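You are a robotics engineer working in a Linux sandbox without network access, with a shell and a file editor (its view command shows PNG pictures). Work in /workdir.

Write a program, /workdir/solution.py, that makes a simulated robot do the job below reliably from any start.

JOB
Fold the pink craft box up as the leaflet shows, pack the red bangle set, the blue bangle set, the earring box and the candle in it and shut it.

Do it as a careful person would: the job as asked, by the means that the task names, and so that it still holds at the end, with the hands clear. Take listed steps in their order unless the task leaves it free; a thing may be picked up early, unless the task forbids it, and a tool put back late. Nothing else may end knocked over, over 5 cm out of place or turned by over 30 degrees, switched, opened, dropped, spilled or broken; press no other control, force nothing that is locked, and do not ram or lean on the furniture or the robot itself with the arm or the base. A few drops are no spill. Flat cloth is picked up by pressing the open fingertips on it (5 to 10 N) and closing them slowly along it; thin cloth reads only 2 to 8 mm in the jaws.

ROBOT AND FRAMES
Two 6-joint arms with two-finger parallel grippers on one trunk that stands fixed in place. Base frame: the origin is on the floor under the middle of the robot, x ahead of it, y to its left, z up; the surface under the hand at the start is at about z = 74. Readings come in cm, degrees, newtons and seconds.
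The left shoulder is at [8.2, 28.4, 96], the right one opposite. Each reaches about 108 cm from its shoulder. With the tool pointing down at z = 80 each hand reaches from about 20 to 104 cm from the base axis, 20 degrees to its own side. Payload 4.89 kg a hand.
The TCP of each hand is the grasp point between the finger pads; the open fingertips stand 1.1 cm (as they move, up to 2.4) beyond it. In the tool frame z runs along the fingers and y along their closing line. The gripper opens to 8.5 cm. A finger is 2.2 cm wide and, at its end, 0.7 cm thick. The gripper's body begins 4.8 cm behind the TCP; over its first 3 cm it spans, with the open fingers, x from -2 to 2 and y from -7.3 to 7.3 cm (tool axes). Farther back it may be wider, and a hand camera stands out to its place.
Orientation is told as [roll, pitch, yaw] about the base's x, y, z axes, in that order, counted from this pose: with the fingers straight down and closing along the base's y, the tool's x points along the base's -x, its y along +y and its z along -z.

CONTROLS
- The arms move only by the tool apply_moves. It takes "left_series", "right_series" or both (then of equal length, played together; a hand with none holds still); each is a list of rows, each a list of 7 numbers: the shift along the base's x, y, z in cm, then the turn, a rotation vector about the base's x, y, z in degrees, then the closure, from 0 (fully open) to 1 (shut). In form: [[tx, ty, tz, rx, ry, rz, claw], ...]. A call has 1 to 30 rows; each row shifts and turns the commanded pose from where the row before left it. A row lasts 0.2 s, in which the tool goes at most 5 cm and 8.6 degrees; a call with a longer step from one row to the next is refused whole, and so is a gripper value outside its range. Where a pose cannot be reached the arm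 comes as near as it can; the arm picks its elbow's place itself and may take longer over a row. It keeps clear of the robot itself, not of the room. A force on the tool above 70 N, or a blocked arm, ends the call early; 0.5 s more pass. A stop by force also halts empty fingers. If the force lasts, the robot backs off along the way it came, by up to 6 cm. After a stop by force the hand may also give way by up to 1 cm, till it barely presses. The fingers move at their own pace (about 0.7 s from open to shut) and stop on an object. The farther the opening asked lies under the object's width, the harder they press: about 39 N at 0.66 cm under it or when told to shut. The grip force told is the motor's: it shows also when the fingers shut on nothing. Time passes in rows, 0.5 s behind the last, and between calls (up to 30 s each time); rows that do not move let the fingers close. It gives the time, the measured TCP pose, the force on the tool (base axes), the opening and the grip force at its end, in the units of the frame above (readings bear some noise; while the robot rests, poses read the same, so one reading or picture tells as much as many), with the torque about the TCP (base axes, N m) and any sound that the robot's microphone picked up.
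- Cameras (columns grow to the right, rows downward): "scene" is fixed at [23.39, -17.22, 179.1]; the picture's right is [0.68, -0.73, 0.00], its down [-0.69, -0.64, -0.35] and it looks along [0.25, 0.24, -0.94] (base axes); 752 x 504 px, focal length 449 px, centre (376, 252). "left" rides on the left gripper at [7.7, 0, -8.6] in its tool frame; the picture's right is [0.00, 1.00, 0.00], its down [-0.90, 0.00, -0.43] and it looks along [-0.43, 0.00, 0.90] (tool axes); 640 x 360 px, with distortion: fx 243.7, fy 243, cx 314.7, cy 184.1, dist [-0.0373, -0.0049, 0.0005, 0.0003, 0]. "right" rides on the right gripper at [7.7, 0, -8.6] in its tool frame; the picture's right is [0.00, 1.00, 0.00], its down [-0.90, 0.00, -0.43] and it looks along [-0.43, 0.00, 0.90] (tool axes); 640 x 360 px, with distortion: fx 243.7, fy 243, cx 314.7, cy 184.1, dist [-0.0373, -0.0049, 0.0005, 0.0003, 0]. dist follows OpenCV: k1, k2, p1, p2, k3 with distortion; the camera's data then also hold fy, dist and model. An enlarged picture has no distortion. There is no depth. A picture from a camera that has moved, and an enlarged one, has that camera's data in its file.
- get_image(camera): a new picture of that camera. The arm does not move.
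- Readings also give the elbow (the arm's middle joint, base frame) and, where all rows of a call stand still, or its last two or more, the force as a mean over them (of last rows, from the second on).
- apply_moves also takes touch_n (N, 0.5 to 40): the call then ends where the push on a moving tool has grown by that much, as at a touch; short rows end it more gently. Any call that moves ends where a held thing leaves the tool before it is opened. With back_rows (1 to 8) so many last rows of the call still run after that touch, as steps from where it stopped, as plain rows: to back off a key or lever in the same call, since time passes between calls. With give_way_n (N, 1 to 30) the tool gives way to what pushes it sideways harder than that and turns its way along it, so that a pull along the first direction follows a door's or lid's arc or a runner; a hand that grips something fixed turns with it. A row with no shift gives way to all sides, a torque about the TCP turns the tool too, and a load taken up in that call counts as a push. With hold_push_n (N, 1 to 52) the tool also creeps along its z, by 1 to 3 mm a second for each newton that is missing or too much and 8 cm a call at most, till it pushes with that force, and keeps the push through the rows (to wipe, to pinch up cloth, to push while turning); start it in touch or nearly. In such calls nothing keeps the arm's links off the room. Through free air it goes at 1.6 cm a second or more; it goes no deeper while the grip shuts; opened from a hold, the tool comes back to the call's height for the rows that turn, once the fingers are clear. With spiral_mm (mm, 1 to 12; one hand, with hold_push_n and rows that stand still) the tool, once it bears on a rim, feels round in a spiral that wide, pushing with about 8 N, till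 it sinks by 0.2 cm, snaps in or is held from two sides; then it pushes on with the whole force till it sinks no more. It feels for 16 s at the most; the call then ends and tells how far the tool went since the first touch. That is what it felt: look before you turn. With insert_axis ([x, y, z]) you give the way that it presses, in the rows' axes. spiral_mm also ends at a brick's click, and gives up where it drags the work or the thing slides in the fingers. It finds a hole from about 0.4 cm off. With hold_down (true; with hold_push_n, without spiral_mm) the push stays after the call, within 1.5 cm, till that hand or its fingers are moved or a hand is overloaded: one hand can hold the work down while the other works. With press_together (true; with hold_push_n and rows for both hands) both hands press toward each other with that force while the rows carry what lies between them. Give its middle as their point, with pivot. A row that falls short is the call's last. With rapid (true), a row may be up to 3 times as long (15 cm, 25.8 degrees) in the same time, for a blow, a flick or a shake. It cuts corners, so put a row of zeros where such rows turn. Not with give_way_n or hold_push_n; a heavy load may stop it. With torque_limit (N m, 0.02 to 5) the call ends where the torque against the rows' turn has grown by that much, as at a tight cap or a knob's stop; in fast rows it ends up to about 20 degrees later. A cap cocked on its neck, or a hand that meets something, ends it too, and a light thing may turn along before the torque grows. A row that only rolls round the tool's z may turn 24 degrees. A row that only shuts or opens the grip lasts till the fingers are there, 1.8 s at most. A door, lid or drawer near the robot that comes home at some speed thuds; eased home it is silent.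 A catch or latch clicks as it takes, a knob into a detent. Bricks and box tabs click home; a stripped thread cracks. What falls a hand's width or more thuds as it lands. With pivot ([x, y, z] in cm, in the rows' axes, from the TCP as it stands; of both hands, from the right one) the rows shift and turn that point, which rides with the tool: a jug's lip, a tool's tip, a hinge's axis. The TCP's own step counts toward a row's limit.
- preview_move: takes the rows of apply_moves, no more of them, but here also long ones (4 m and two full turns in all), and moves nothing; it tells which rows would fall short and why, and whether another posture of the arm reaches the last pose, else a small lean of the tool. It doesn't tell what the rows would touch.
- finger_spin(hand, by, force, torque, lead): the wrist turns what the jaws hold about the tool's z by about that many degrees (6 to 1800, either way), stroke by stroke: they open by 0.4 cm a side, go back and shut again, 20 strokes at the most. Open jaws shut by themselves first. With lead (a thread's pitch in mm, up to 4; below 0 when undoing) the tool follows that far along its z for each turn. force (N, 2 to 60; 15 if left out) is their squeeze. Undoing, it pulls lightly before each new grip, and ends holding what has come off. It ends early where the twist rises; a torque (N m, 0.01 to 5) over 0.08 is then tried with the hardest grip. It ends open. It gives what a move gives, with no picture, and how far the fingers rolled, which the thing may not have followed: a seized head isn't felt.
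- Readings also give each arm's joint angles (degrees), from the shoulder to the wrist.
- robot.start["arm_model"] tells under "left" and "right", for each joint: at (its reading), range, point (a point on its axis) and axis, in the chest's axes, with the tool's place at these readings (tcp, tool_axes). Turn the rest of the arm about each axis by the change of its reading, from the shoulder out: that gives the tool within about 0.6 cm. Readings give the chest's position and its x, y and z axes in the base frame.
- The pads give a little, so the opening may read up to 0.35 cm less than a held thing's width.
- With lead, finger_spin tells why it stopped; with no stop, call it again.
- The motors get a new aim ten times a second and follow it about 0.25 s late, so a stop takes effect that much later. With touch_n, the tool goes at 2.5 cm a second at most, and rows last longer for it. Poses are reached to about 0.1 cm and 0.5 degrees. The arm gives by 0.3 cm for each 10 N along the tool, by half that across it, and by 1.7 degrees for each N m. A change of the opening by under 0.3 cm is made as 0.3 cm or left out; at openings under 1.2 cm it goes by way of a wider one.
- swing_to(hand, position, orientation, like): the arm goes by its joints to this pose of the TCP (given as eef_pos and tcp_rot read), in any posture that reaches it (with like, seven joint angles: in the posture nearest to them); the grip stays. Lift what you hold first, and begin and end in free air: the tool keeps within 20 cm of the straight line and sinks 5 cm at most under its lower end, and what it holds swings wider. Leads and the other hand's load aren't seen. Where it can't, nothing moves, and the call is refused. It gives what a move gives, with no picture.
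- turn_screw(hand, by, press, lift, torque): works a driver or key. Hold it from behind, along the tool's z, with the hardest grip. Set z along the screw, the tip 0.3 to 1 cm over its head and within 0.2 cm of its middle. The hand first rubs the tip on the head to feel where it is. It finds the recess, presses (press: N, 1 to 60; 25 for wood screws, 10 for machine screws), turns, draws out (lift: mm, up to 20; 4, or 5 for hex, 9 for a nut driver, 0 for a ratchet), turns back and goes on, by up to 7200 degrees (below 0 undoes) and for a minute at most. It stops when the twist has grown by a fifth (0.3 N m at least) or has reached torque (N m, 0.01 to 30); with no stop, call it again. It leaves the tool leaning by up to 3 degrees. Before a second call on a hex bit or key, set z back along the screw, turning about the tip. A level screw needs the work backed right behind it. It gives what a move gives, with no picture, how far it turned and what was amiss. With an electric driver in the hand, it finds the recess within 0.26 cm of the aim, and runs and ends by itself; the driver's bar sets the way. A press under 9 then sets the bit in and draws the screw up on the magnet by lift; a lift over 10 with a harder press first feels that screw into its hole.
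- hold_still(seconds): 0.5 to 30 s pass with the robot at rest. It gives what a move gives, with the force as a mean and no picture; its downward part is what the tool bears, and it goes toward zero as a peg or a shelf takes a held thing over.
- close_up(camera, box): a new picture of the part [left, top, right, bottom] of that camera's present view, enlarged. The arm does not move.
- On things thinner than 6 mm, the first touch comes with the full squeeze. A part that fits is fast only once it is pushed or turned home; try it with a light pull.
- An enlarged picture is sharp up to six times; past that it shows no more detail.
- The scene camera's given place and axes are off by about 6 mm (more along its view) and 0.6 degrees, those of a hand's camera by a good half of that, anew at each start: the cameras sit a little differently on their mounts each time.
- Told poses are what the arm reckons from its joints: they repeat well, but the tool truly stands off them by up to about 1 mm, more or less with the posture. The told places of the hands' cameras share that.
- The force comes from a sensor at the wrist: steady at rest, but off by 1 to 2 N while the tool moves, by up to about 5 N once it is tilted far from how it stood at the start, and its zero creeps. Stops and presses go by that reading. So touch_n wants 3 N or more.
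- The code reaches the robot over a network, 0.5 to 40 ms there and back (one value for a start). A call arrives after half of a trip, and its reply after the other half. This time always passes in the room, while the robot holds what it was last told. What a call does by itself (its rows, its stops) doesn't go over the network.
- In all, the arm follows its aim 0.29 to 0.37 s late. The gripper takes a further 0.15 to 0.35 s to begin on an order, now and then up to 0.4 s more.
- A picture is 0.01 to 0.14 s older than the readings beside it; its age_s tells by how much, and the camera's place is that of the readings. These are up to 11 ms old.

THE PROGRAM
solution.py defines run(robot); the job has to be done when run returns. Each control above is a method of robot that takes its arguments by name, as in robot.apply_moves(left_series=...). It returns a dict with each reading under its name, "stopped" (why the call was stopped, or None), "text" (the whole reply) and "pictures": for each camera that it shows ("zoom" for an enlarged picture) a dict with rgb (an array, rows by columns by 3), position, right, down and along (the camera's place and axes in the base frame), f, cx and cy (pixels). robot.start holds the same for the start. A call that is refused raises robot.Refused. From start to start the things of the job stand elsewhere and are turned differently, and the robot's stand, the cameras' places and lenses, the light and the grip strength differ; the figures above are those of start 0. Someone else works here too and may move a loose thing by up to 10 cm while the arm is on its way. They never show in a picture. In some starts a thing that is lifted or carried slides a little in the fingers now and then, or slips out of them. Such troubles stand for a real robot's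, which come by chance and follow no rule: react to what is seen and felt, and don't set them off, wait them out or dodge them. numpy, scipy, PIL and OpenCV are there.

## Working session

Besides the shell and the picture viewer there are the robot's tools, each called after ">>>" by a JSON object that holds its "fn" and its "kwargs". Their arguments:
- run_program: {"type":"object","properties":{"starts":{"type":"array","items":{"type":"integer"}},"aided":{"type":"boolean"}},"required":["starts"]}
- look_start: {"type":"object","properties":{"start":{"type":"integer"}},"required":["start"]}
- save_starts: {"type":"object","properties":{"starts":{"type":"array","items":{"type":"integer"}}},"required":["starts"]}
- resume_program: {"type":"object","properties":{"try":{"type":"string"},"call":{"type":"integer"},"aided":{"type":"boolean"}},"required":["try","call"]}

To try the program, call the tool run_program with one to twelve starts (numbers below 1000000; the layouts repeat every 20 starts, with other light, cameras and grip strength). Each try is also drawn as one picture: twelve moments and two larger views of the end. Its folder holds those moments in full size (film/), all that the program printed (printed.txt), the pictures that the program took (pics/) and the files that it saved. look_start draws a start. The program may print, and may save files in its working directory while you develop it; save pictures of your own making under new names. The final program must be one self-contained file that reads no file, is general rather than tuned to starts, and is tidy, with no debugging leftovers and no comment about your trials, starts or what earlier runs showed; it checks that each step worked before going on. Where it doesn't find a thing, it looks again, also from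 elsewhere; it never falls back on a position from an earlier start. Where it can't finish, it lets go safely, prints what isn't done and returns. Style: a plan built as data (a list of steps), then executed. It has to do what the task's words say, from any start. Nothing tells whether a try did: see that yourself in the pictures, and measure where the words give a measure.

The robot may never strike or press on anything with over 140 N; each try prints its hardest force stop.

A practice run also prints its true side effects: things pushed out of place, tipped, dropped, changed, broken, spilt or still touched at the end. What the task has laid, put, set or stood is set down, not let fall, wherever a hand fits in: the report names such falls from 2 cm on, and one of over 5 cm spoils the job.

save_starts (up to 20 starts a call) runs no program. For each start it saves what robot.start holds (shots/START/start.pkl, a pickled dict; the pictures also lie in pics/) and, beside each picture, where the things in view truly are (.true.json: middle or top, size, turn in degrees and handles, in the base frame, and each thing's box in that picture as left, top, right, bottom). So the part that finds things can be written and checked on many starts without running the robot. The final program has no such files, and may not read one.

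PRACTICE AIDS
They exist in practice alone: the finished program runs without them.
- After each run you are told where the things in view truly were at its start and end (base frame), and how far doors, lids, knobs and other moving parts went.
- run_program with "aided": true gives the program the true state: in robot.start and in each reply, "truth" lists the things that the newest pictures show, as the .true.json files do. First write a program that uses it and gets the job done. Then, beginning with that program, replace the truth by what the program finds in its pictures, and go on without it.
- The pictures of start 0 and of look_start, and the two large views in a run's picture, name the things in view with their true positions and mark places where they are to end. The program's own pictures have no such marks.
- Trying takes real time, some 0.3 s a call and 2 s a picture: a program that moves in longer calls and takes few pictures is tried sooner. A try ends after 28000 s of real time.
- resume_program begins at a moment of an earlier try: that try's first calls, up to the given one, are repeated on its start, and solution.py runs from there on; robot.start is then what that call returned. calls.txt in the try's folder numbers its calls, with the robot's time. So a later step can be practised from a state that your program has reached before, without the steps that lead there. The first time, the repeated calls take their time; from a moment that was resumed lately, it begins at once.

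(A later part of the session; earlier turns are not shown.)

```bash
cd /workdir && cat src/d_see.py src/e_gift.py src/f_move.py
```

```text
# ----------------------------------------------------------------------------- seeing

class View:
    """A picture with its camera, and the robot's parts that may hide things in it."""

    def __init__(self, camera, picture, mount, balls):
        self.camera, self.balls = camera, balls
        self.rgb = np.asarray(picture["rgb"], np.float32)
        self.told_eye = vec(*picture["position"])
        self.told_axes = np.array([picture[k] for k in ("right", "down", "along")], float).T
        self.focal = vec(picture["f"], picture.get("fy", picture["f"]))
        self.centre = vec(picture["cx"], picture["cy"])
        self.dist = picture.get("dist", [0] * 5)
        self.size = vec(*self.rgb.shape[1::-1])
        self.set_mount(mount)
        self.set_grey(self.commonest_colour(cv2.resize(self.rgb, (96, 64), interpolation=cv2.INTER_AREA)))

    def set_mount(self, mount):
        """`mount`: the camera's true shift and turn from its told place, in its own axes."""
        self.eye = self.told_eye + self.told_axes @ mount[:3]
        self.axes = self.told_axes @ turn(mount[3:])

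    @staticmethod
    def commonest_colour(colours):
        colours = colours.reshape(-1, 3) + 1
        lit = colours[(colours.max(1) < 250) & (colours[:, 1] > 70)]
        tints = np.log(lit[:, ::2] / lit[:, 1:2]) if len(lit) > 20 else np.zeros((1, 2))
        tint = tints[np.argsort(tints[:, 0])[len(tints) // 4]]
        for width in (0.12, 0.08, 0.05, 0.04):
            tint = np.median(tints[norm(tints - tint) <= max(width, norm(tints - tint).min())], 0)
        return np.exp([tint[0], 0, tint[1]])

    def set_grey(self, grey):
        """Take out the colour cast and work out how pink each pixel is (table 0, card 1)."""
        self.colour = self.rgb / grey.astype(np.float32)
        red, green, blue = cv2.split(self.colour)
        self.tint = red - green + np.minimum(blue - green, 0)
        self.pink = np.clip(cv2.GaussianBlur(self.tint / (red + green + 30), (0, 0), 0.7) / 0.15, 0, 1)

    def balance_on_table(self, box):
        around = box.to_base(vec(*product(steps(-12, 26, 1), (-15, -14, 14, 15), [0])))
        pixels = self.project(around)
        good = self.shows(around, pixels) & np.isinf(box.cast(self.eye, around - self.eye)[0])
        if good.sum() > 30:
            self.set_grey(self.commonest_colour(self.sample(cv2.blur(self.rgb, (5, 5)), pixels[good])))

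    def bend(self, flat):
        k1, k2, p1, p2, k3 = self.dist
        x, y = flat[..., 0], flat[..., 1]
        r2 = np.minimum(x * x + y * y, 3.0)
        gain = 1 + r2 * (k1 + r2 * (k2 + r2 * k3))
        return np.stack([x * gain + 2 * p1 * x * y + p2 * (r2 + 2 * x * x),
                         y * gain + 2 * p2 * x * y + p1 * (r2 + 2 * y * y)], -1)

    def project(self, points):
        local = (points - self.eye) @ self.axes
        return self.centre + self.focal * self.bend(local[..., :2] / np.maximum(local[..., 2:], 1e-2))

    def rays(self, pixels):
        bent = flat = (pixels - self.centre) / self.focal
        for _ in range(6):
            flat = flat + bent - self.bend(flat)
        return unit(np.c_[flat, np.ones(len(flat))] @ self.axes.T)

    def within(self, pixels, border=3):
        return ((pixels > border) & (pixels < self.size - border - 1)).all(-1)

    def shows(self, points, pixels):
        """Which points are in the picture and not behind the robot."""
        rays, balls = points - self.eye, self.balls[:, :3] - self.eye
        along = unit(rays) @ balls.T
        hidden = ((balls ** 2).sum(1) - along ** 2 < self.balls[:, 3] ** 2) & (along > 0)
        hidden &= (along < norm(rays)[:, None] + 1) & (norm(balls) > self.balls[:, 3] + 2)
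        return self.within(pixels) & ~hidden.any(1)

    @staticmethod
    def sample(image, pixels):
        flat = np.clip(pixels, -9, 9999).reshape(-1, 2).astype(np.float32)
        padded = np.resize(flat, (len(flat) // 1000 + 1, 1000, 2))
        values = cv2.remap(image, padded, None, cv2.INTER_LINEAR, borderMode=cv2.BORDER_REPLICATE)
        return values.reshape(-1, *image.shape[2:])[:len(flat)].reshape(pixels.shape[:-1] + image.shape[2:])


def search(box, views, reach, swing):
    """The best place for the box within `reach` and `swing` of where it is thought to be."""
    faces = box.from_base(box.place(FACE_POINTS))
    rim = box.from_base(box.place({n: p[:, :3] + 1.6 * p[:, 3:] for n, p in EDGE_POINTS.items()}))
    probes = []
    for view in views:
        bare = rim[np.isinf(box.cast(view.eye, box.to_base(rim) - view.eye)[0])]
        inside, outside = faces[::len(faces) // 70], bare[::max(1, len(bare) // 70)]
        weights = np.r_[np.full(len(inside), 1 / len(inside)), np.full(len(outside), -1 / max(1, len(outside)))]
        probes.append((view, cv2.GaussianBlur(view.pink, (0, 0), 2), np.vstack([inside, outside]), weights))
    for step, turn_step in ((2.0, 6.0), (0.7, 2.0), (0.3, 0.8)):
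        shifts = vec(*product(steps(-reach, reach, step), steps(-reach, reach, step), [0]))
        turns = steps(-swing, swing, turn_step)
        scores = np.zeros((len(turns), len(shifts)))
        for (view, pink, points, weights), (k, angle) in product(probes, enumerate(turns)):
            pixels = view.project(box.but(shift=(0, 0, angle, 0)).to_base(points) + shifts[:, None])
            scores[k] += (view.sample(pink, pixels) * view.within(pixels)) @ weights
        k, j = np.unravel_index(scores.argmax(), scores.shape)
        box = box.but(shift=(*shifts[j, :2], turns[k], 0))
        reach, swing = 1.4 * step, 1.5 * turn_step
    return box


def match_edges(box, view, span):
    """Pair the box's pink outlines with those in the picture, within `span` pixels.

    Returns the points' numbers, the outlines' normals in the picture, the pixels found,
    and how many points should have been found.
    """
    points = box.place(EDGE_POINTS)
    pixels = view.project(points)
    index = np.flatnonzero(view.shows(points, pixels))
    pixels = pixels[index]
    ahead = view.project(box.place({n: p[:, :3] + 0.05 * np.cross(Z, p[:, 3:]) for n, p in EDGE_POINTS.items()})[index])
    normals = unit((ahead - pixels + 1e-9)[:, ::-1] * (1, -1))
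    probes = pixels[:, None] + vec(-2.5, -0.4, 0.4, 2.5)[:, None] * normals[:, None]
    pink = box.cast(view.eye, view.rays(probes.reshape(-1, 2)))[1].reshape(-1, 4)
    keep = (pink[:, 0] == pink[:, 1]) & (pink[:, 1] != pink[:, 2]) & (pink[:, 2] == pink[:, 3])
    index, pixels, normals = index[keep], pixels[keep], normals[keep] * np.where(pink[keep, :1], 1, -1)
    if not len(index):
        return index, normals, pixels, 0
    offsets = np.arange(-span, span + 0.1, 0.5)
    profile = view.sample(view.pink, pixels[:, None] + offsets[:, None] * normals[:, None])
    falls = (profile[:, :-1] >= 0.6) & (profile[:, 1:] < 0.6)
    shift = offsets[np.where(falls, abs(offsets[:-1]), 99).argmin(1)]
    window = np.arange(-2.5, 2.6, 0.5)
    for _ in range(2):
        tint = view.sample(view.tint, pixels[:, None] + (shift[:, None] + window)[..., None] * normals[:, None])
        high, low = tint[:, :2].mean(1), tint[:, -2:].mean(1)
        level = (tint - low[:, None]) / np.maximum(high - low, 1)[:, None]
        shift = shift + np.clip(0.5 * level.sum(1) - 2.75, -1.5, 1.5)
    found = falls.any(1) & (high - low > np.maximum(5, 0.35 * high))
    return index[found], normals[found], (pixels + shift[:, None] * normals)[found], len(index)


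def fit_box(box, views, loose=(), mounts=None, spans=(12, 6, 3, 3)):
    """Fit the box's place and the creases `loose` to the outlines in the views.

    With `mounts`, the cameras' mounts are fitted too, and the table's height a little. Returns the box
    and, for each view, the share and number of its outline points that agree.
    """
    cameras = list(mounts or ())
    slack = np.r_[0.7, 0.7, 2.0, 0.02 if mounts else 1e-4, [8.0] * len(loose), [0.4] * 6 * len(cameras)]
    state = np.zeros(len(slack))

    def apply(values):
        for view in views if mounts else ():
            view.set_mount(values[4 + len(loose):].reshape(-1, 6)[cameras.index(view.camera)])
        return box.but({n: box.angles[n] + d for n, d in zip(loose, values[4:])}, values[:4])

    def errors(values):
        points = apply(values).place(EDGE_POINTS)
        return [((view.project(points[index]) - found) * normals).sum(1)
                for view, (index, normals, found, _) in zip(views, matches)]

    for span in spans:
        matches = [match_edges(apply(state), view, span) for view in views]
        start, error = state, np.concatenate(errors(state))
        slopes = np.stack([(np.concatenate(errors(state + 0.01 * e)) - error) / 0.01 for e in np.eye(len(state))], 1)
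        for scale in np.geomspace(span, span / 5, 6):
            weights = 0.3 / (1 + ((error + slopes @ (state - start)) / scale) ** 2) ** 2
            system = slopes.T @ (weights[:, None] * slopes) + np.diag(slack ** -2.0)
            state = start - np.linalg.solve(system, slopes.T @ (weights * error) + start / slack ** 2)
    agree = np.array([(abs(e) < 1.3).sum() for e in errors(state)])
    for camera, mount in zip(cameras, state[4 + len(loose):].reshape(-1, 6)):
        mounts[camera] = mount
    return apply(state), agree / np.maximum([m[3] for m in matches], 1), agree


def foldings(name):
    """The ways in which a crease may stand, with the creases next to it that move along."""
    if name == "front wall":
        curls = ((0, 0), (8, 27), (20, 50), (30, 72), (50, 90), (90, 90))
        return [{name: a, "wall top": top, "inner wall": inner}
                for a, (top, inner) in product((0, 15, 30, 42, 55, 72, 90), curls) if a > 50 or top < 40]
    if name == "lid":
        return [{"back wall": back, name: a} for back, a in product(steps(30, 90, 12), steps(0, 90, 10))]
    if name == "floor":
        return [{name: a * tipped, "back wall": a} for a, tipped in product(steps(0, 56, 8), (0, 1))]
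    return [{name: a} for a in steps(0, 120, 4)]


def scan_crease(box, views, name):
    """The folding of a crease that explains the pictures best."""
    ways = foldings(name)
    moving = carried_by(next(iter(ways[0])))
    ways.append({})
    trials = [box.but(folding) for folding in ways]
    swept = np.vstack([t.place({n: p[:len(p) * (n in moving)] for n, p in EDGE_POINTS.items()}) for t in trials])
    scores = np.zeros(len(trials))
    for view in views:
        seen = view.project(swept)
        seen = seen[view.shows(swept, seen)]
        if len(seen) < 20:
            continue
        mask = np.zeros(view.pink.shape, np.uint8)
        cv2.fillConvexPoly(mask, cv2.convexHull(seen.astype(np.int32)), 1)
        pixels = np.argwhere(mask)[:, ::-1]
        pixels = pixels[np.random.default_rng(0).permutation(len(pixels))[:5000]].astype(float)
        rays = view.rays(pixels)
        clear = view.shows(view.eye + rays * norm(swept.mean(0) - view.eye), pixels)
        rays, evidence = rays[clear], view.sample(view.pink, pixels[clear]) - 0.6
        depth, pink = box.cast(view.eye, rays, [n for n in PANELS if n not in moving])
        for k, trial in enumerate(trials):
            near, its_pink = trial.cast(view.eye, rays, moving)
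            scores[k] += evidence @ np.where(near < depth, its_pink, pink)
    return ways[scores.argmax()] if scores.any() else {}


# ----------------------------------------------------------------------------- the gifts
# A gift's outline is a rounded rectangle. It is coloured all over, except for what shows
# inside a `wall` at the top and down to the share `hollow` of its height. `spot` is its
# place in the box.

Kind = namedtuple("Kind", "length width height corner wall hollow hue spread spot")
KINDS = {"red bangle set": Kind(5.6, 5.6, 1.8, 2.8, 0.35, 1, 360, 13, (-2.3, 3.2)),
         "blue bangle set": Kind(5.6, 5.6, 1.8, 2.8, 0.35, 1, 228, 20, (2.62, -3.2)),
         "earring box": Kind(5.2, 4.0, 1.9, 0.1, 9, 0, 183, 18, (3.3, 3.5)),
         "candle": Kind(4.8, 4.8, 1.8, 2.4, 0.4, 0, 35, 14, (-2.7, -3.6))}
LEVELS = np.linspace(1, 0, 5)
WINDOW = vec(*[(x, y, 0) for x, y in product(steps(-4.2, 4.2, 0.2), repeat=2) if np.hypot(x, y) < 4.2])


def colour_map(view, kind, in_box):
    """How much each pixel has the gift's colour, from 0 to 1. Shaded card is nearly red."""
    hue, saturation, value = cv2.split(cv2.cvtColor(cv2.GaussianBlur(view.colour, (0, 0), 0.7), cv2.COLOR_RGB2HSV))
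    least = 0.2 if abs(wrap(kind.hue)) > 20 else 0.4 if in_box else 0.26
    return (np.clip((saturation * value / (value + 6) - least) / 0.12, 0, 1)
            * np.clip((kind.spread - abs(wrap(hue - kind.hue))) / 5, 0, 1))


class Gift:
    """A gift's place: its middle, the way its length points and the height of its foot."""

    def __init__(self, kind, x, y, yaw, foot):
        self.kind, self.at, self.yaw, self.foot = kind, vec(x, y), yaw, foot
        self.round = kind.length == kind.width

    def distance(self, points):
        """How far points (x, y) are outside the outline."""
        kind, axes = self.kind, vec((cos(self.yaw), -sin(self.yaw)), (sin(self.yaw), cos(self.yaw)))
        over = abs((points - self.at) @ axes) - vec(kind.length, kind.width) / 2 + kind.corner
        return (np.hypot(*np.maximum(over, 0).T).T + np.minimum(np.maximum(over[..., 0], over[..., 1]), 0)
                - kind.corner)

    def balls(self):
        """Balls that fill the gift."""
        grid = vec(*product(steps(-2.4, 2.4, 0.6), repeat=2)) + self.at
        grid = grid[self.distance(grid) < -0.7]
        return np.c_[grid, np.full(len(grid), self.foot + 1), np.full(len(grid), 0.9)]

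    def cover(self, crossings, blur):
        """How much of its colour shows along rays, given where these cross its levels."""
        distance = self.distance(crossings)
        through = distance[1 - LEVELS <= self.kind.hollow].max(0) + self.kind.wall
        return np.clip(0.5 + np.minimum(-distance.min(0), through) / blur, 0, 1)

    def window(self, view, colour, box, every):
        """The unhidden rays around the gift: where they cross its levels, and their colour."""
        points = WINDOW[::every] + vec(*self.at, self.foot + self.kind.height / 2)
        points = points[view.shows(points, view.project(points))]
        points = points[box.cast(view.eye, points - view.eye)[0] > 1]
        share = (self.foot + self.kind.height * LEVELS[:, None] - view.eye[2]) / (points[:, 2] - view.eye[2])
        return (view.eye + share[..., None] * (points - view.eye))[..., :2], view.sample(colour, view.project(points))


def fit_gift(gift, views, colours, box):
    """Fit a gift to the views. Returns it and how well its colour agrees, from 0 to 1."""
    def placed(values):
        return Gift(gift.kind, values[0], values[1], 20 * values[2], gift.foot)

    for blur, every in ((0.8, 4), (0.25, 1 + len(views) // 4)):
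        windows = [gift.window(view, colour, box, every) for view, colour in zip(views, colours)]
        crossings, seen = np.hstack([w[0] for w in windows]), np.hstack([w[1] for w in windows])
        if len(seen) * every < 0.5 * len(WINDOW):
            return gift, 0.0
        yaws = [gift.yaw] if gift.round or blur < 0.5 else steps(0, 165, 15)
        start = min((vec(*gift.at, yaw / 20) for yaw in yaws),
                    key=lambda values: abs(placed(values).cover(crossings, blur) - seen).sum())
        gift = placed(start + least_squares(lambda d: np.r_[placed(start + d).cover(crossings, blur) - seen, 0.1 * d],
                                            np.zeros(3), method="lm", xtol=1e-3, ftol=1e-3, max_nfev=30).x)
        cover = gift.cover(crossings, blur)
        agreement = np.minimum(cover, seen).sum() / max(np.maximum(cover, seen).sum(), 150 / every)
        if agreement < 0.25:
            break
    return gift, agreement


def find_gift(kind, views, box, near, reach, height=0.0):
    """The best match for a gift within `reach` of a point, at a height over the table, and how well it agrees."""
    colours, guesses = [colour_map(view, kind, height > 0) for view in views], []
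    foot = box.table + height
    for view, colour in zip(views, colours):
        grow = int(np.clip(0.5 * view.focal[0] / (view.eye[2] - foot), 2, 10)) * 2 + 1
        stats = cv2.connectedComponentsWithStats(cv2.dilate((colour > 0.5).astype(np.uint8), np.ones((grow, grow))))[2]
        rays = view.rays(stats[1:, :2] + stats[1:, 2:4] / 2)
        lengths = (foot + 1 - view.eye[2]) / np.minimum(rays[:, 2], -0.05)
        spots = (view.eye + lengths[:, None] * rays)[:, :2]
        sizes = (stats[1:, 2:4].max(1) - grow) * lengths / view.focal[0]
        for spot in spots[(sizes > 3.2) & (sizes < 16) & (norm(spots - near) < reach)]:
            if all(norm(spot - other) > 1.5 for other in guesses):
                guesses.append(spot)
    found = [fit_gift(Gift(kind, *spot, 0, foot), views, colours, box) for spot in guesses]
    return max(found + [(None, 0.01)], key=lambda match: match[1])


# ----------------------------------------------------------------------------- moving

FAST = 4.5


class Rig:
    """The robot's two hands, moved by poses in the base frame."""

    def __init__(self, robot):
        self.robot, self.reading, self.heard, self.carrier = robot, dict(robot.start), "", None
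        self.pose = {hand: vec(0, 0, 0, 0, 0, 0, self.reading[hand + "_gripper_width"]) for hand in HANDS}
        self.mounts = {camera: np.zeros(6) for camera in (*HANDS, "scene")}
        for hand in HANDS:
            self.sync(hand)

    def measured(self, hand):
        axes = Rotation.from_euler("xyz", self.reading[hand + "_tcp_rot"], degrees=True).as_matrix()
        lean = np.degrees(axes[:2, 2] / np.sinc(np.arccos(min(axes[2, 2], 1)) / np.pi))
        spin = tilt(lean).T @ axes
        pose = vec(*self.reading[hand + "_eef_pos"], *lean, np.degrees(np.arctan2(spin[1, 0], spin[0, 0])),
                   self.reading[hand + "_gripper_width"])
        pose[5] = self.pose[hand][5] + wrap(pose[5] - self.pose[hand][5])
        return pose

    def sync(self, hand):
        """Go on from where the hand truly is."""
        self.pose[hand] = np.r_[self.measured(hand)[:6], self.pose[hand][6]]

    def balls(self, hand):
        return arm_balls(hand, self.measured(hand)[None])[0]

    def view(self, camera, picture=None):
        picture = picture or self.robot.get_image(camera=camera)["pictures"][camera]
        return View(camera, picture, self.mounts[camera], np.vstack([self.balls(hand) for hand in HANDS]))

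    def track(self, paths, speed, still=0):
        """The poses, row by row, that take the hands through their paths side by side."""
        chains = {hand: np.vstack([self.pose[hand], path]) for hand, path in paths.items()}
        legs = np.array([np.diff(chain, axis=0) for chain in chains.values()])
        turning = np.hypot(1.05 * norm(legs[..., 3:5]), legs[..., 5])
        counts = np.ceil(np.maximum(norm(legs[..., :3]) / speed, turning / 7.5).max(0) + 1e-9).astype(int)
        times = np.concatenate([[0]] + [k + np.arange(1, n + 1) / n for k, n in enumerate(counts)]
                               + [[len(counts)] * still])
        return {hand: np.stack([np.interp(times, np.arange(len(chain)), c) for c in chain.T], 1)
                for hand, chain in chains.items()}

    @staticmethod
    def rows(track):
        axes = tool_axes(track)
        turns = Rotation.from_matrix(axes[1:] @ axes[:-1].transpose(0, 2, 1)).as_rotvec(degrees=True)
        return np.c_[np.diff(track[:, :3], axis=0), turns, np.clip(1 - track[1:, 6] / OPEN, 0, 1)].round(5).tolist()

    def play(self, paths, speed=FAST, still=0, **options):
        """Move the hands, `speed` cm a row at most. Returns whether a touch ended the move."""
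        tracks = self.track(paths, speed, still)
        for first in range(0, len(next(iter(tracks.values()))) - 1, 30):
            parts = {hand: track[first:first + 31] for hand, track in tracks.items()}
            reply = self.robot.apply_moves(**{h + "_series": self.rows(part) for h, part in parts.items()}, **options)
            self.reading = {**self.reading, **reply}
            self.heard += "".join(line for line in reply["text"].splitlines() if "heard" in line)
            stop = reply["stopped"] or ""
            row = int((re.findall(r"row (\d+)", stop) or [30])[0])
            for hand, part in parts.items():
                self.pose[hand] = part[:row + 1][-1].copy()
                if stop:
                    self.sync(hand)
            if "as was asked" in stop:
                return True
            if "left the tool" in stop and not self.carrier:
                rest = {hand: track[min(first + row, len(track) - 1):] for hand, track in tracks.items()}
                return self.play(rest, speed, **options)
            if stop:
                raise Trouble(stop.split(";")[0])
        return False


class Hand:
    """One hand at work: it keeps its chosen path's yaw and is moved by ways in the box frame."""

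    def __init__(self, job, name, path, choice):
        self.job, self.rig, self.name, self.choice = job, job.rig, name, choice
        self.yaw, self.path = path[0, 5], path - path[0, 5] * np.eye(7)[5]

    def poses(self, ways):
        poses = self.job.box.poses(ways)
        now = self.rig.pose[self.name][5]
        poses[:, 5] = now + wrap(poses[:, 5] + self.yaw - now)
        return poses

    def go(self, ways, speed=2.0, still=0, **options):
        return self.rig.play({self.name: self.poses(ways)}, speed, still, **options)

    def shift(self, by, speed=2.0, still=0, **options):
        goal = self.rig.pose[self.name] + np.r_[self.job.box.axes @ by, 0, 0, 0, 0]
        return self.rig.play({self.name: [goal]}, speed, still, **options)

    def grip(self, gap):
        """Set the opening; returns the opening that came about."""
        self.rig.play({self.name: [np.r_[self.rig.pose[self.name][:6], gap]]}, still=2)
        return self.rig.measured(self.name)[6]

    def rise(self, by):
        self.shift(by * Z, 2.5)
        self.rig.sync(self.name)

    def force(self):
        return vec(*self.rig.reading[self.name + "_force"]) @ self.job.box.axes

    def tip(self, off=0 * U):
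        """Where the point `off` from the middle of the fingertips truly is."""
        pose, box = self.rig.measured(self.name), self.job.box
        return box.from_base(pose[:3] + tilt(pose[3:5]) @ (box.axes @ off - tip_length(pose[6]) * Z))
```

```bash
cd /workdir && cat src/g_job.py src/j_plan.py
```

```text
# ----------------------------------------------------------------------------- planning

LEAFLET_SLOPE, LEAFLET_HEIGHT = 0.72, 28.0
BEAM_FRONT, BEAM_TOP = 16.5, 80.0
FINGER_BALLS = 12
PARK = {hand: vec(42, 33 * side, 96, 0, 0, 0, OPEN) for hand, side in SIDE.items()}
# Room that a hand likes to have: to its joint limits, the robot's beam, the leaflet, the
# gifts, the box and the other arm.
COMFORT = vec(4, 1, 2, 1.5, 1.5, 2.3)
ARM_GAP = 0.8
NOTHING = np.zeros((0, 4))

# Ways of doing one thing: for each, a path of poses in the box frame and what it costs.
Options = namedtuple("Options", "paths costs")
Fit = namedtuple("Fit", "score share box")


def options(paths, yaws, costs=None):
    """Each path with each yaw; long paths are thinned out."""
    paths = np.array(paths, float)
    paths = paths[:, np.linspace(0, paths.shape[1] - 1, min(paths.shape[1], 16)).round().astype(int)]
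    return Options(np.vstack([paths + yaw * np.eye(7)[5] for yaw in yaws]),
                   np.tile(np.zeros(len(paths)) if costs is None else costs, len(yaws)))


def raised(pose, by):
    return pose + by * np.eye(7)[2]


def drawn_back(pose, by):
    """The pose moved back along the fingers."""
    return pose + np.r_[by * tilt(pose[3:5])[:, 2], 0, 0, 0, 0]


def strain(clearances, comfort):
    """The cost of tight room; no room costs without end."""
    return np.where(clearances < 0, np.inf, 3 * (np.maximum(comfort - clearances, 0) / comfort) ** 2)


class Job:
    """What is known of the scene, and moves that keep clear of it."""

    def __init__(self, robot):
        self.rig = Rig(robot)
        self.box = Box(48, 0, 0, TABLE_GUESS)
        self.fence = np.zeros((0, 3))
        self.gifts, self.locked, self.taken_from = {}, {}, None

    def set_fence(self):
        """The leaflet's stand leans back from somewhere behind all that lies on the table."""
        if not len(self.fence):
            self.fence = vec(*[(cos(a), sin(a), -999) for a in self.box.heading + steps(-40, 40, 20)])
        seen = np.vstack([self.box.place(EDGE_POINTS), self.gift_balls()[:, :3]])[:, :2]
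        self.fence[:, 2] = np.maximum(self.fence[:, 2], (seen @ self.fence[:, :2].T).max(0) + 0.5)

    def nudge_box(self, by):
        self.box = self.box.but(shift=(*(self.box.axes @ by)[:2], 0, 0))

    def gift_balls(self):
        return np.vstack([gift.balls() for gift in self.gifts.values()] + [NOTHING])

    def clearances(self, hand, poses, card, touching=False):
        """For each pose, the room to the joint limits, the beam, the leaflet, the gifts and `card`."""
        balls = hand_balls(poses)
        if self.rig.carrier == hand:
            load = poses[:, None, :3] + vec((1.9, 0, 1.7), (-1.9, 0, 1.7)) @ tool_axes(poses).transpose(0, 2, 1)
            balls = np.hstack([balls, np.concatenate([load, np.ones((len(poses), 2, 1))], 2)])
        x, z, radius = balls[..., 0], balls[..., 2], balls[..., 3]
        height = z - self.box.table
        beam = np.hypot(np.maximum(x - BEAM_FRONT, 0), np.maximum(z - BEAM_TOP, 0)) - radius
        beam[:, :FINGER_BALLS] -= 1.5
        slant = (self.fence[:, 2] - balls[..., :2] @ self.fence[:, :2].T).min(-1, initial=99) + LEAFLET_SLOPE * height
        leaflet = np.maximum(slant / np.hypot(1, LEAFLET_SLOPE), height - LEAFLET_HEIGHT) - radius + 2
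        return np.stack([posture(hand, poses)["spare"], beam.min(1), leaflet.min(1), room(balls, self.gift_balls()) + 0.5,
                         room(balls[:, FINGER_BALLS * touching:], card) + 0.3], 1)

    def rate(self, hand, choices, card, touching):
        """The options' paths for this hand in the base frame, and their whole costs."""
        paths = self.box.poses(choices.paths).reshape(choices.paths.shape)
        roll = paths[:, 0, 5] - posture(hand, paths[:, 0])["swing"]
        paths[..., 5] += (wrap(roll) - roll)[:, None]
        least = self.clearances(hand, paths.reshape(-1, 7), card, touching).reshape(len(paths), -1, 5).min(1)
        travel = paths[:, 0] - self.rig.pose[hand]
        across = np.maximum(-SIDE[hand] * paths[:, 0, 1], 0)
        return paths, (choices.costs + strain(least, COMFORT[:5]).sum(1) + abs(wrap(roll)) / 300 + (across / 12) ** 2
                       + np.maximum(norm(travel[:, :3]) / 4.5, abs(travel[:, 5]) / 7.5) / 40)

    def rate_beside(self, hand, choices, card, touching):
        """Like `rate`, but the costs come from a function of the other arm's balls."""
        paths, costs = self.rate(hand, choices, card, touching)
        balls = arm_balls(hand, paths.reshape(-1, 7)).reshape(len(paths), -1, 4)

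        def costs_beside(others, limit=np.inf):
            apart, some = np.full(len(paths), -1.0), costs < limit
            if some.any():
                apart[some] = room(balls[some], others) - ARM_GAP
            return costs + 2 * strain(apart, COMFORT[5])
        return paths, costs_beside

    def choose(self, works, helps=None, later=None, states=(), hands=HANDS, both_touch=False, gripping=False, card=None):
        """Share a task out between the hands, with the box as it is and in the other `states`.

        The helping hand must also have room for one of the options `later` once the work is done.
        Returns (hand, first pose, option's number) for the working hand, then for the helping one.
        """
        card = self.box.balls() if card is None else card
        swept = card if both_touch else np.vstack([card] + [self.box.but(state).balls() for state in states])
        best, plan = np.inf, None
        for hand in hands:
            paths, costs = self.rate(hand, works, card, not gripping)
            its_paths, its_costs = self.rate_beside(OTHER[hand], helps, swept, both_touch) if helps else (None, None)
            later_costs = self.rate_beside(OTHER[hand], later, card, True)[1] if later else None
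            for k in np.argsort(costs):
                total, shares, balls = costs[k], [(hand, paths[k, 0], k)], arm_balls(hand, paths[k])
                if helps:
                    totals = its_costs(balls, best - total if total < best else 0)
                    total += totals.min()
                    shares.append((OTHER[hand], its_paths[totals.argmin(), 0], totals.argmin()))
                if later and total < best:
                    total += later_costs(balls[-1]).min()
                if total < best:
                    best, plan = total, shares
        if plan is None:
            raise Trouble("there is no room for the hands")
        return plan

    def route(self, hand, goal):
        """A way through free air from where the hand is to the pose `goal`, or None."""
        start, card, others = self.rig.pose[hand], self.box.balls(), self.rig.balls(OTHER[hand])

        def measure(poses):
            return np.c_[self.clearances(hand, poses, card), room(arm_balls(hand, poses), others) - ARM_GAP].min(0)

        def moved(pose, height, aside):
            return pose + vec(0, aside * SIDE[hand], max(0, self.box.table + height - pose[2]), 0, 0, 0, 0)

        first, last = measure(start[None]), measure(goal[None])
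        if last[5] < 0:
            return None
        wanted = np.minimum(np.minimum(first, last) - 0.4, (1, 0.5, 2, 2, 0.5 if self.rig.carrier else 1.8, 1.5))
        detours = sorted(product((0, 10, 15, 24, 33), (0, 8, 18, 30)),
                         key=lambda d: d[0] * (9 if self.rig.carrier else 1) + 1.5 * d[1])
        best = -0.8, None
        for height, aside in detours:
            path = [moved(start, height, 0), moved(start, height, aside),
                    moved(goal, height, aside), moved(goal, height, 0), goal]
            path = [p for p, after in zip(path, path[1:]) if (p != after).any() and (p != start).any()] + [goal]
            least = measure(self.rig.track({hand: path}, 2.5)[hand])
            margin = (least - wanted).min()
            if least[5] < min(first[5], 0) - 0.1:
                continue
            if margin >= 0:
                return path
            best = max(best, (margin, path), key=lambda b: b[0])
        return best[1]

    def fly(self, hand, goal, make_way=True):
        """Bring a hand to a pose in free air and let it come to rest."""
        for attempt in range(3):
            path = None if make_way and attempt == 2 else self.route(hand, goal)
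            for aside in (0, 10, 20) * make_way:
                if path is None:
                    self.park(OTHER[hand], aside)
                    path = self.route(hand, goal)
            if path is None:
                raise Trouble(f"no free way for the {hand} hand")
            self.rig.play({hand: path}, 3.0 if self.rig.carrier else FAST, still=1)
            self.rig.sync(hand)
            if norm(self.rig.pose[hand][:3] - goal[:3]) < 0.6 and abs(self.rig.pose[hand] - goal)[3:6].max() < 3:
                return
        raise Trouble(f"the {hand} hand does not get to its place")

    def park(self, hand, aside=0):
        yaw, gap = self.rig.pose[hand][5:]
        place = PARK[hand][:3] + aside * SIDE[hand] * V
        self.fly(hand, np.r_[place, 0, 0, np.clip(yaw, -100, 100), gap], make_way=False)

    def arrive(self, plan):
        """Bring the hands to their first poses, the one that is in the other's way first."""
        order = list(plan)
        if len(order) > 1 and self.route(*order[0][:2]) is None:
            order.reverse()
        for hand, pose, _ in order + order[:-1]:
            if norm(self.rig.pose[hand] - pose) > 3 or abs(self.rig.pose[hand] - pose)[[0, 1, 2, 6]].max() > 0.7:
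                self.fly(hand, pose)

    def take_places(self, works, helps=None, **conditions):
        """Bring the hands over their places and look; begin anew where the box has been moved.

        Returns the hands, each with its option's number in `choice`.
        """
        for _ in range(3):
            plan, before = self.choose(works, helps, **conditions), self.box
            self.arrive(plan)
            self.look()
            if norm(self.box.origin - before.origin) < 1.2 and abs(self.box.heading - before.heading) < 4:
                return [Hand(self, hand, choices.paths[k], k) for (hand, _, k), choices in zip(plan, (works, helps))]
        raise Trouble("the box does not stay in one place")

    def join(self, hand, choices):
        """Bring a hand to the best of its options beside the other one, which stays where it is."""
        paths, costs_beside = self.rate_beside(hand, choices, self.box.balls(), True)
        costs = costs_beside(self.rig.balls(OTHER[hand]))
        for k in np.argsort(costs)[:np.isfinite(costs).sum()]:
            if self.route(hand, paths[k, 0]):
                self.fly(hand, paths[k, 0], make_way=False)
                return Hand(self, hand, choices.paths[k], k)
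        raise Trouble(f"there is no room for the {hand} hand")

    def views(self, cameras=HANDS):
        views = [self.rig.view(camera) for camera in cameras]
        for view in views:
            view.balance_on_table(self.box)
        return views

    def look(self, *creases):
        """Bring the box's place and folds up to date; `creases` may stand at any angle."""
        def fitted(box):
            loose = [name for name in PANELS if name in creases or box.angles[name] and name not in self.locked]
            box, shares, counts = fit_box(box, views, loose)
            expected = max((counts / np.maximum(shares, 0.01)).sum(), 80)
            return Fit(3 * counts.sum() - expected, counts.sum() / expected, box)

        views = self.views()
        fit = fitted(self.box.but(self.locked))
        for name in creases:
            refolded = fit.box.but(scan_crease(fit.box, views, name))
            if norm(refolded.place(EDGE_POINTS) - fit.box.place(EDGE_POINTS)).max() > 1.2:
                fit = max(fit, fitted(refolded), key=lambda fit: fit.score)
        if fit.share < 0.6:
            fit = max(fit, fitted(search(fit.box, views + self.views(["scene"]), 12, 30)), key=lambda fit: fit.score)
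        if fit.share < 0.4:
            raise Trouble("the box is not seen where it should be")
        self.box = fit.box
        return [self.box.angles[name] for name in creases]


# ----------------------------------------------------------------------------- the plan

# A step's `creases` are those that may stand anyhow after it has gone wrong.
Step = namedtuple("Step", "text action arguments creases", defaults=((), ()))
TRIES = 5


def make_plan():
    return [Step("find the blank and the gifts", find_box),
            *[Step(f"fold the {side} side up", fold_side, (side,), [side + " side"]) for side in ("right", "left")],
            Step("make room at the front", free_front),
            *[Step(f"fold the {side} ears in", fold_ears, (side,), carried_by(side + " side")) for side in HANDS],
            Step("raise the front wall", raise_front, (), ["front wall"]),
            Step("roll the inner wall over and lock its tabs", lock_front, (), ["front wall"]),
            Step("make room at the back", free_back),
            Step("fold the back wall", fold_back, (), ["floor"]),
            *[Step(f"fold the {side} wing", fold_wing, (side,), ["floor", side + " wing"]) for side in ("right", "left")],
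            Step("fold the flap", fold_flap, (), ["floor", "flap"]),
            Step("set the box on its floor", set_upright, (), ["floor"]),
            *[Step(f"pack the {name}", pack, (name, [])) for name in KINDS],
            *[Step(f"see that the {name} is still in", confirm, (name, [])) for name in KINDS],
            Step("shut the lid", shut_lid, (), ["lid", "flap"]),
            Step("take the hands away", clear_hands)]


def clear_hands(job):
    for hand in HANDS:
        job.park(hand)


def let_go(job, name):
    """Free a hand of the card that it holds or presses on, and raise it. A gift stays in it."""
    rig, hand = job.rig, Hand(job, name, np.zeros((1, 7)), 0)
    if rig.carrier == name:
        rig.reading.update(rig.robot.hold_still(seconds=1))
    gap = rig.measured(name)[6]
    if rig.carrier == name and gap < HELD:
        rig.carrier = None
    if rig.carrier != name and rig.reading[name + "_finger_force"] > 5 and gap > 0.1:
        hand.grip(min(gap + 1.0, OPEN))
    if hand.tip()[2] < 25:
        hand.rise(max(9 - hand.tip()[2], 3))


def look_again(job, creases):
    """See how the box stands and where the gifts near the hands lie."""
    if len(job.fence):
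        job.look(*creases)
        views = job.views()
        for name, gift in job.gifts.items():
            job.gifts[name] = sight(job, name, views, gift.at, 14) or gift


def put_back(job):
    """Set a gift that is still held down where it was taken from."""
    name = job.rig.carrier
    if name:
        hand = Hand(job, name, np.zeros((1, 7)), 0)
        job.fly(name, raised(job.taken_from, CARRY_HEIGHT))
        hand.shift(-(CARRY_HEIGHT + 1) * Z, 0.4, touch_n=3.5)
        job.rig.carrier = None
        let_go(job, name)


def attempt(job, text, action, *arguments):
    """Returns whether the action worked."""
    try:
        action(job, *arguments)
        return True
    except (Trouble, job.rig.robot.Refused) as trouble:
        print(f"{text}: {trouble}")
        return False


def carry_out(job, step):
    for _ in range(TRIES):
        if attempt(job, step.text, step.action, *step.arguments):
            return True
        for hand in HANDS:
            attempt(job, "let go", let_go, hand)
        attempt(job, "look again", look_again, step.creases)
    return False


def run(robot):
    job, plan = Job(robot), make_plan()
    for number, step in enumerate(plan):
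        if not carry_out(job, step):
            attempt(job, "put the gift back", put_back)
            print("Not done: " + "; ".join(left.text for left in plan[number:]))
            return
    print("The box is folded, packed and shut.")
```

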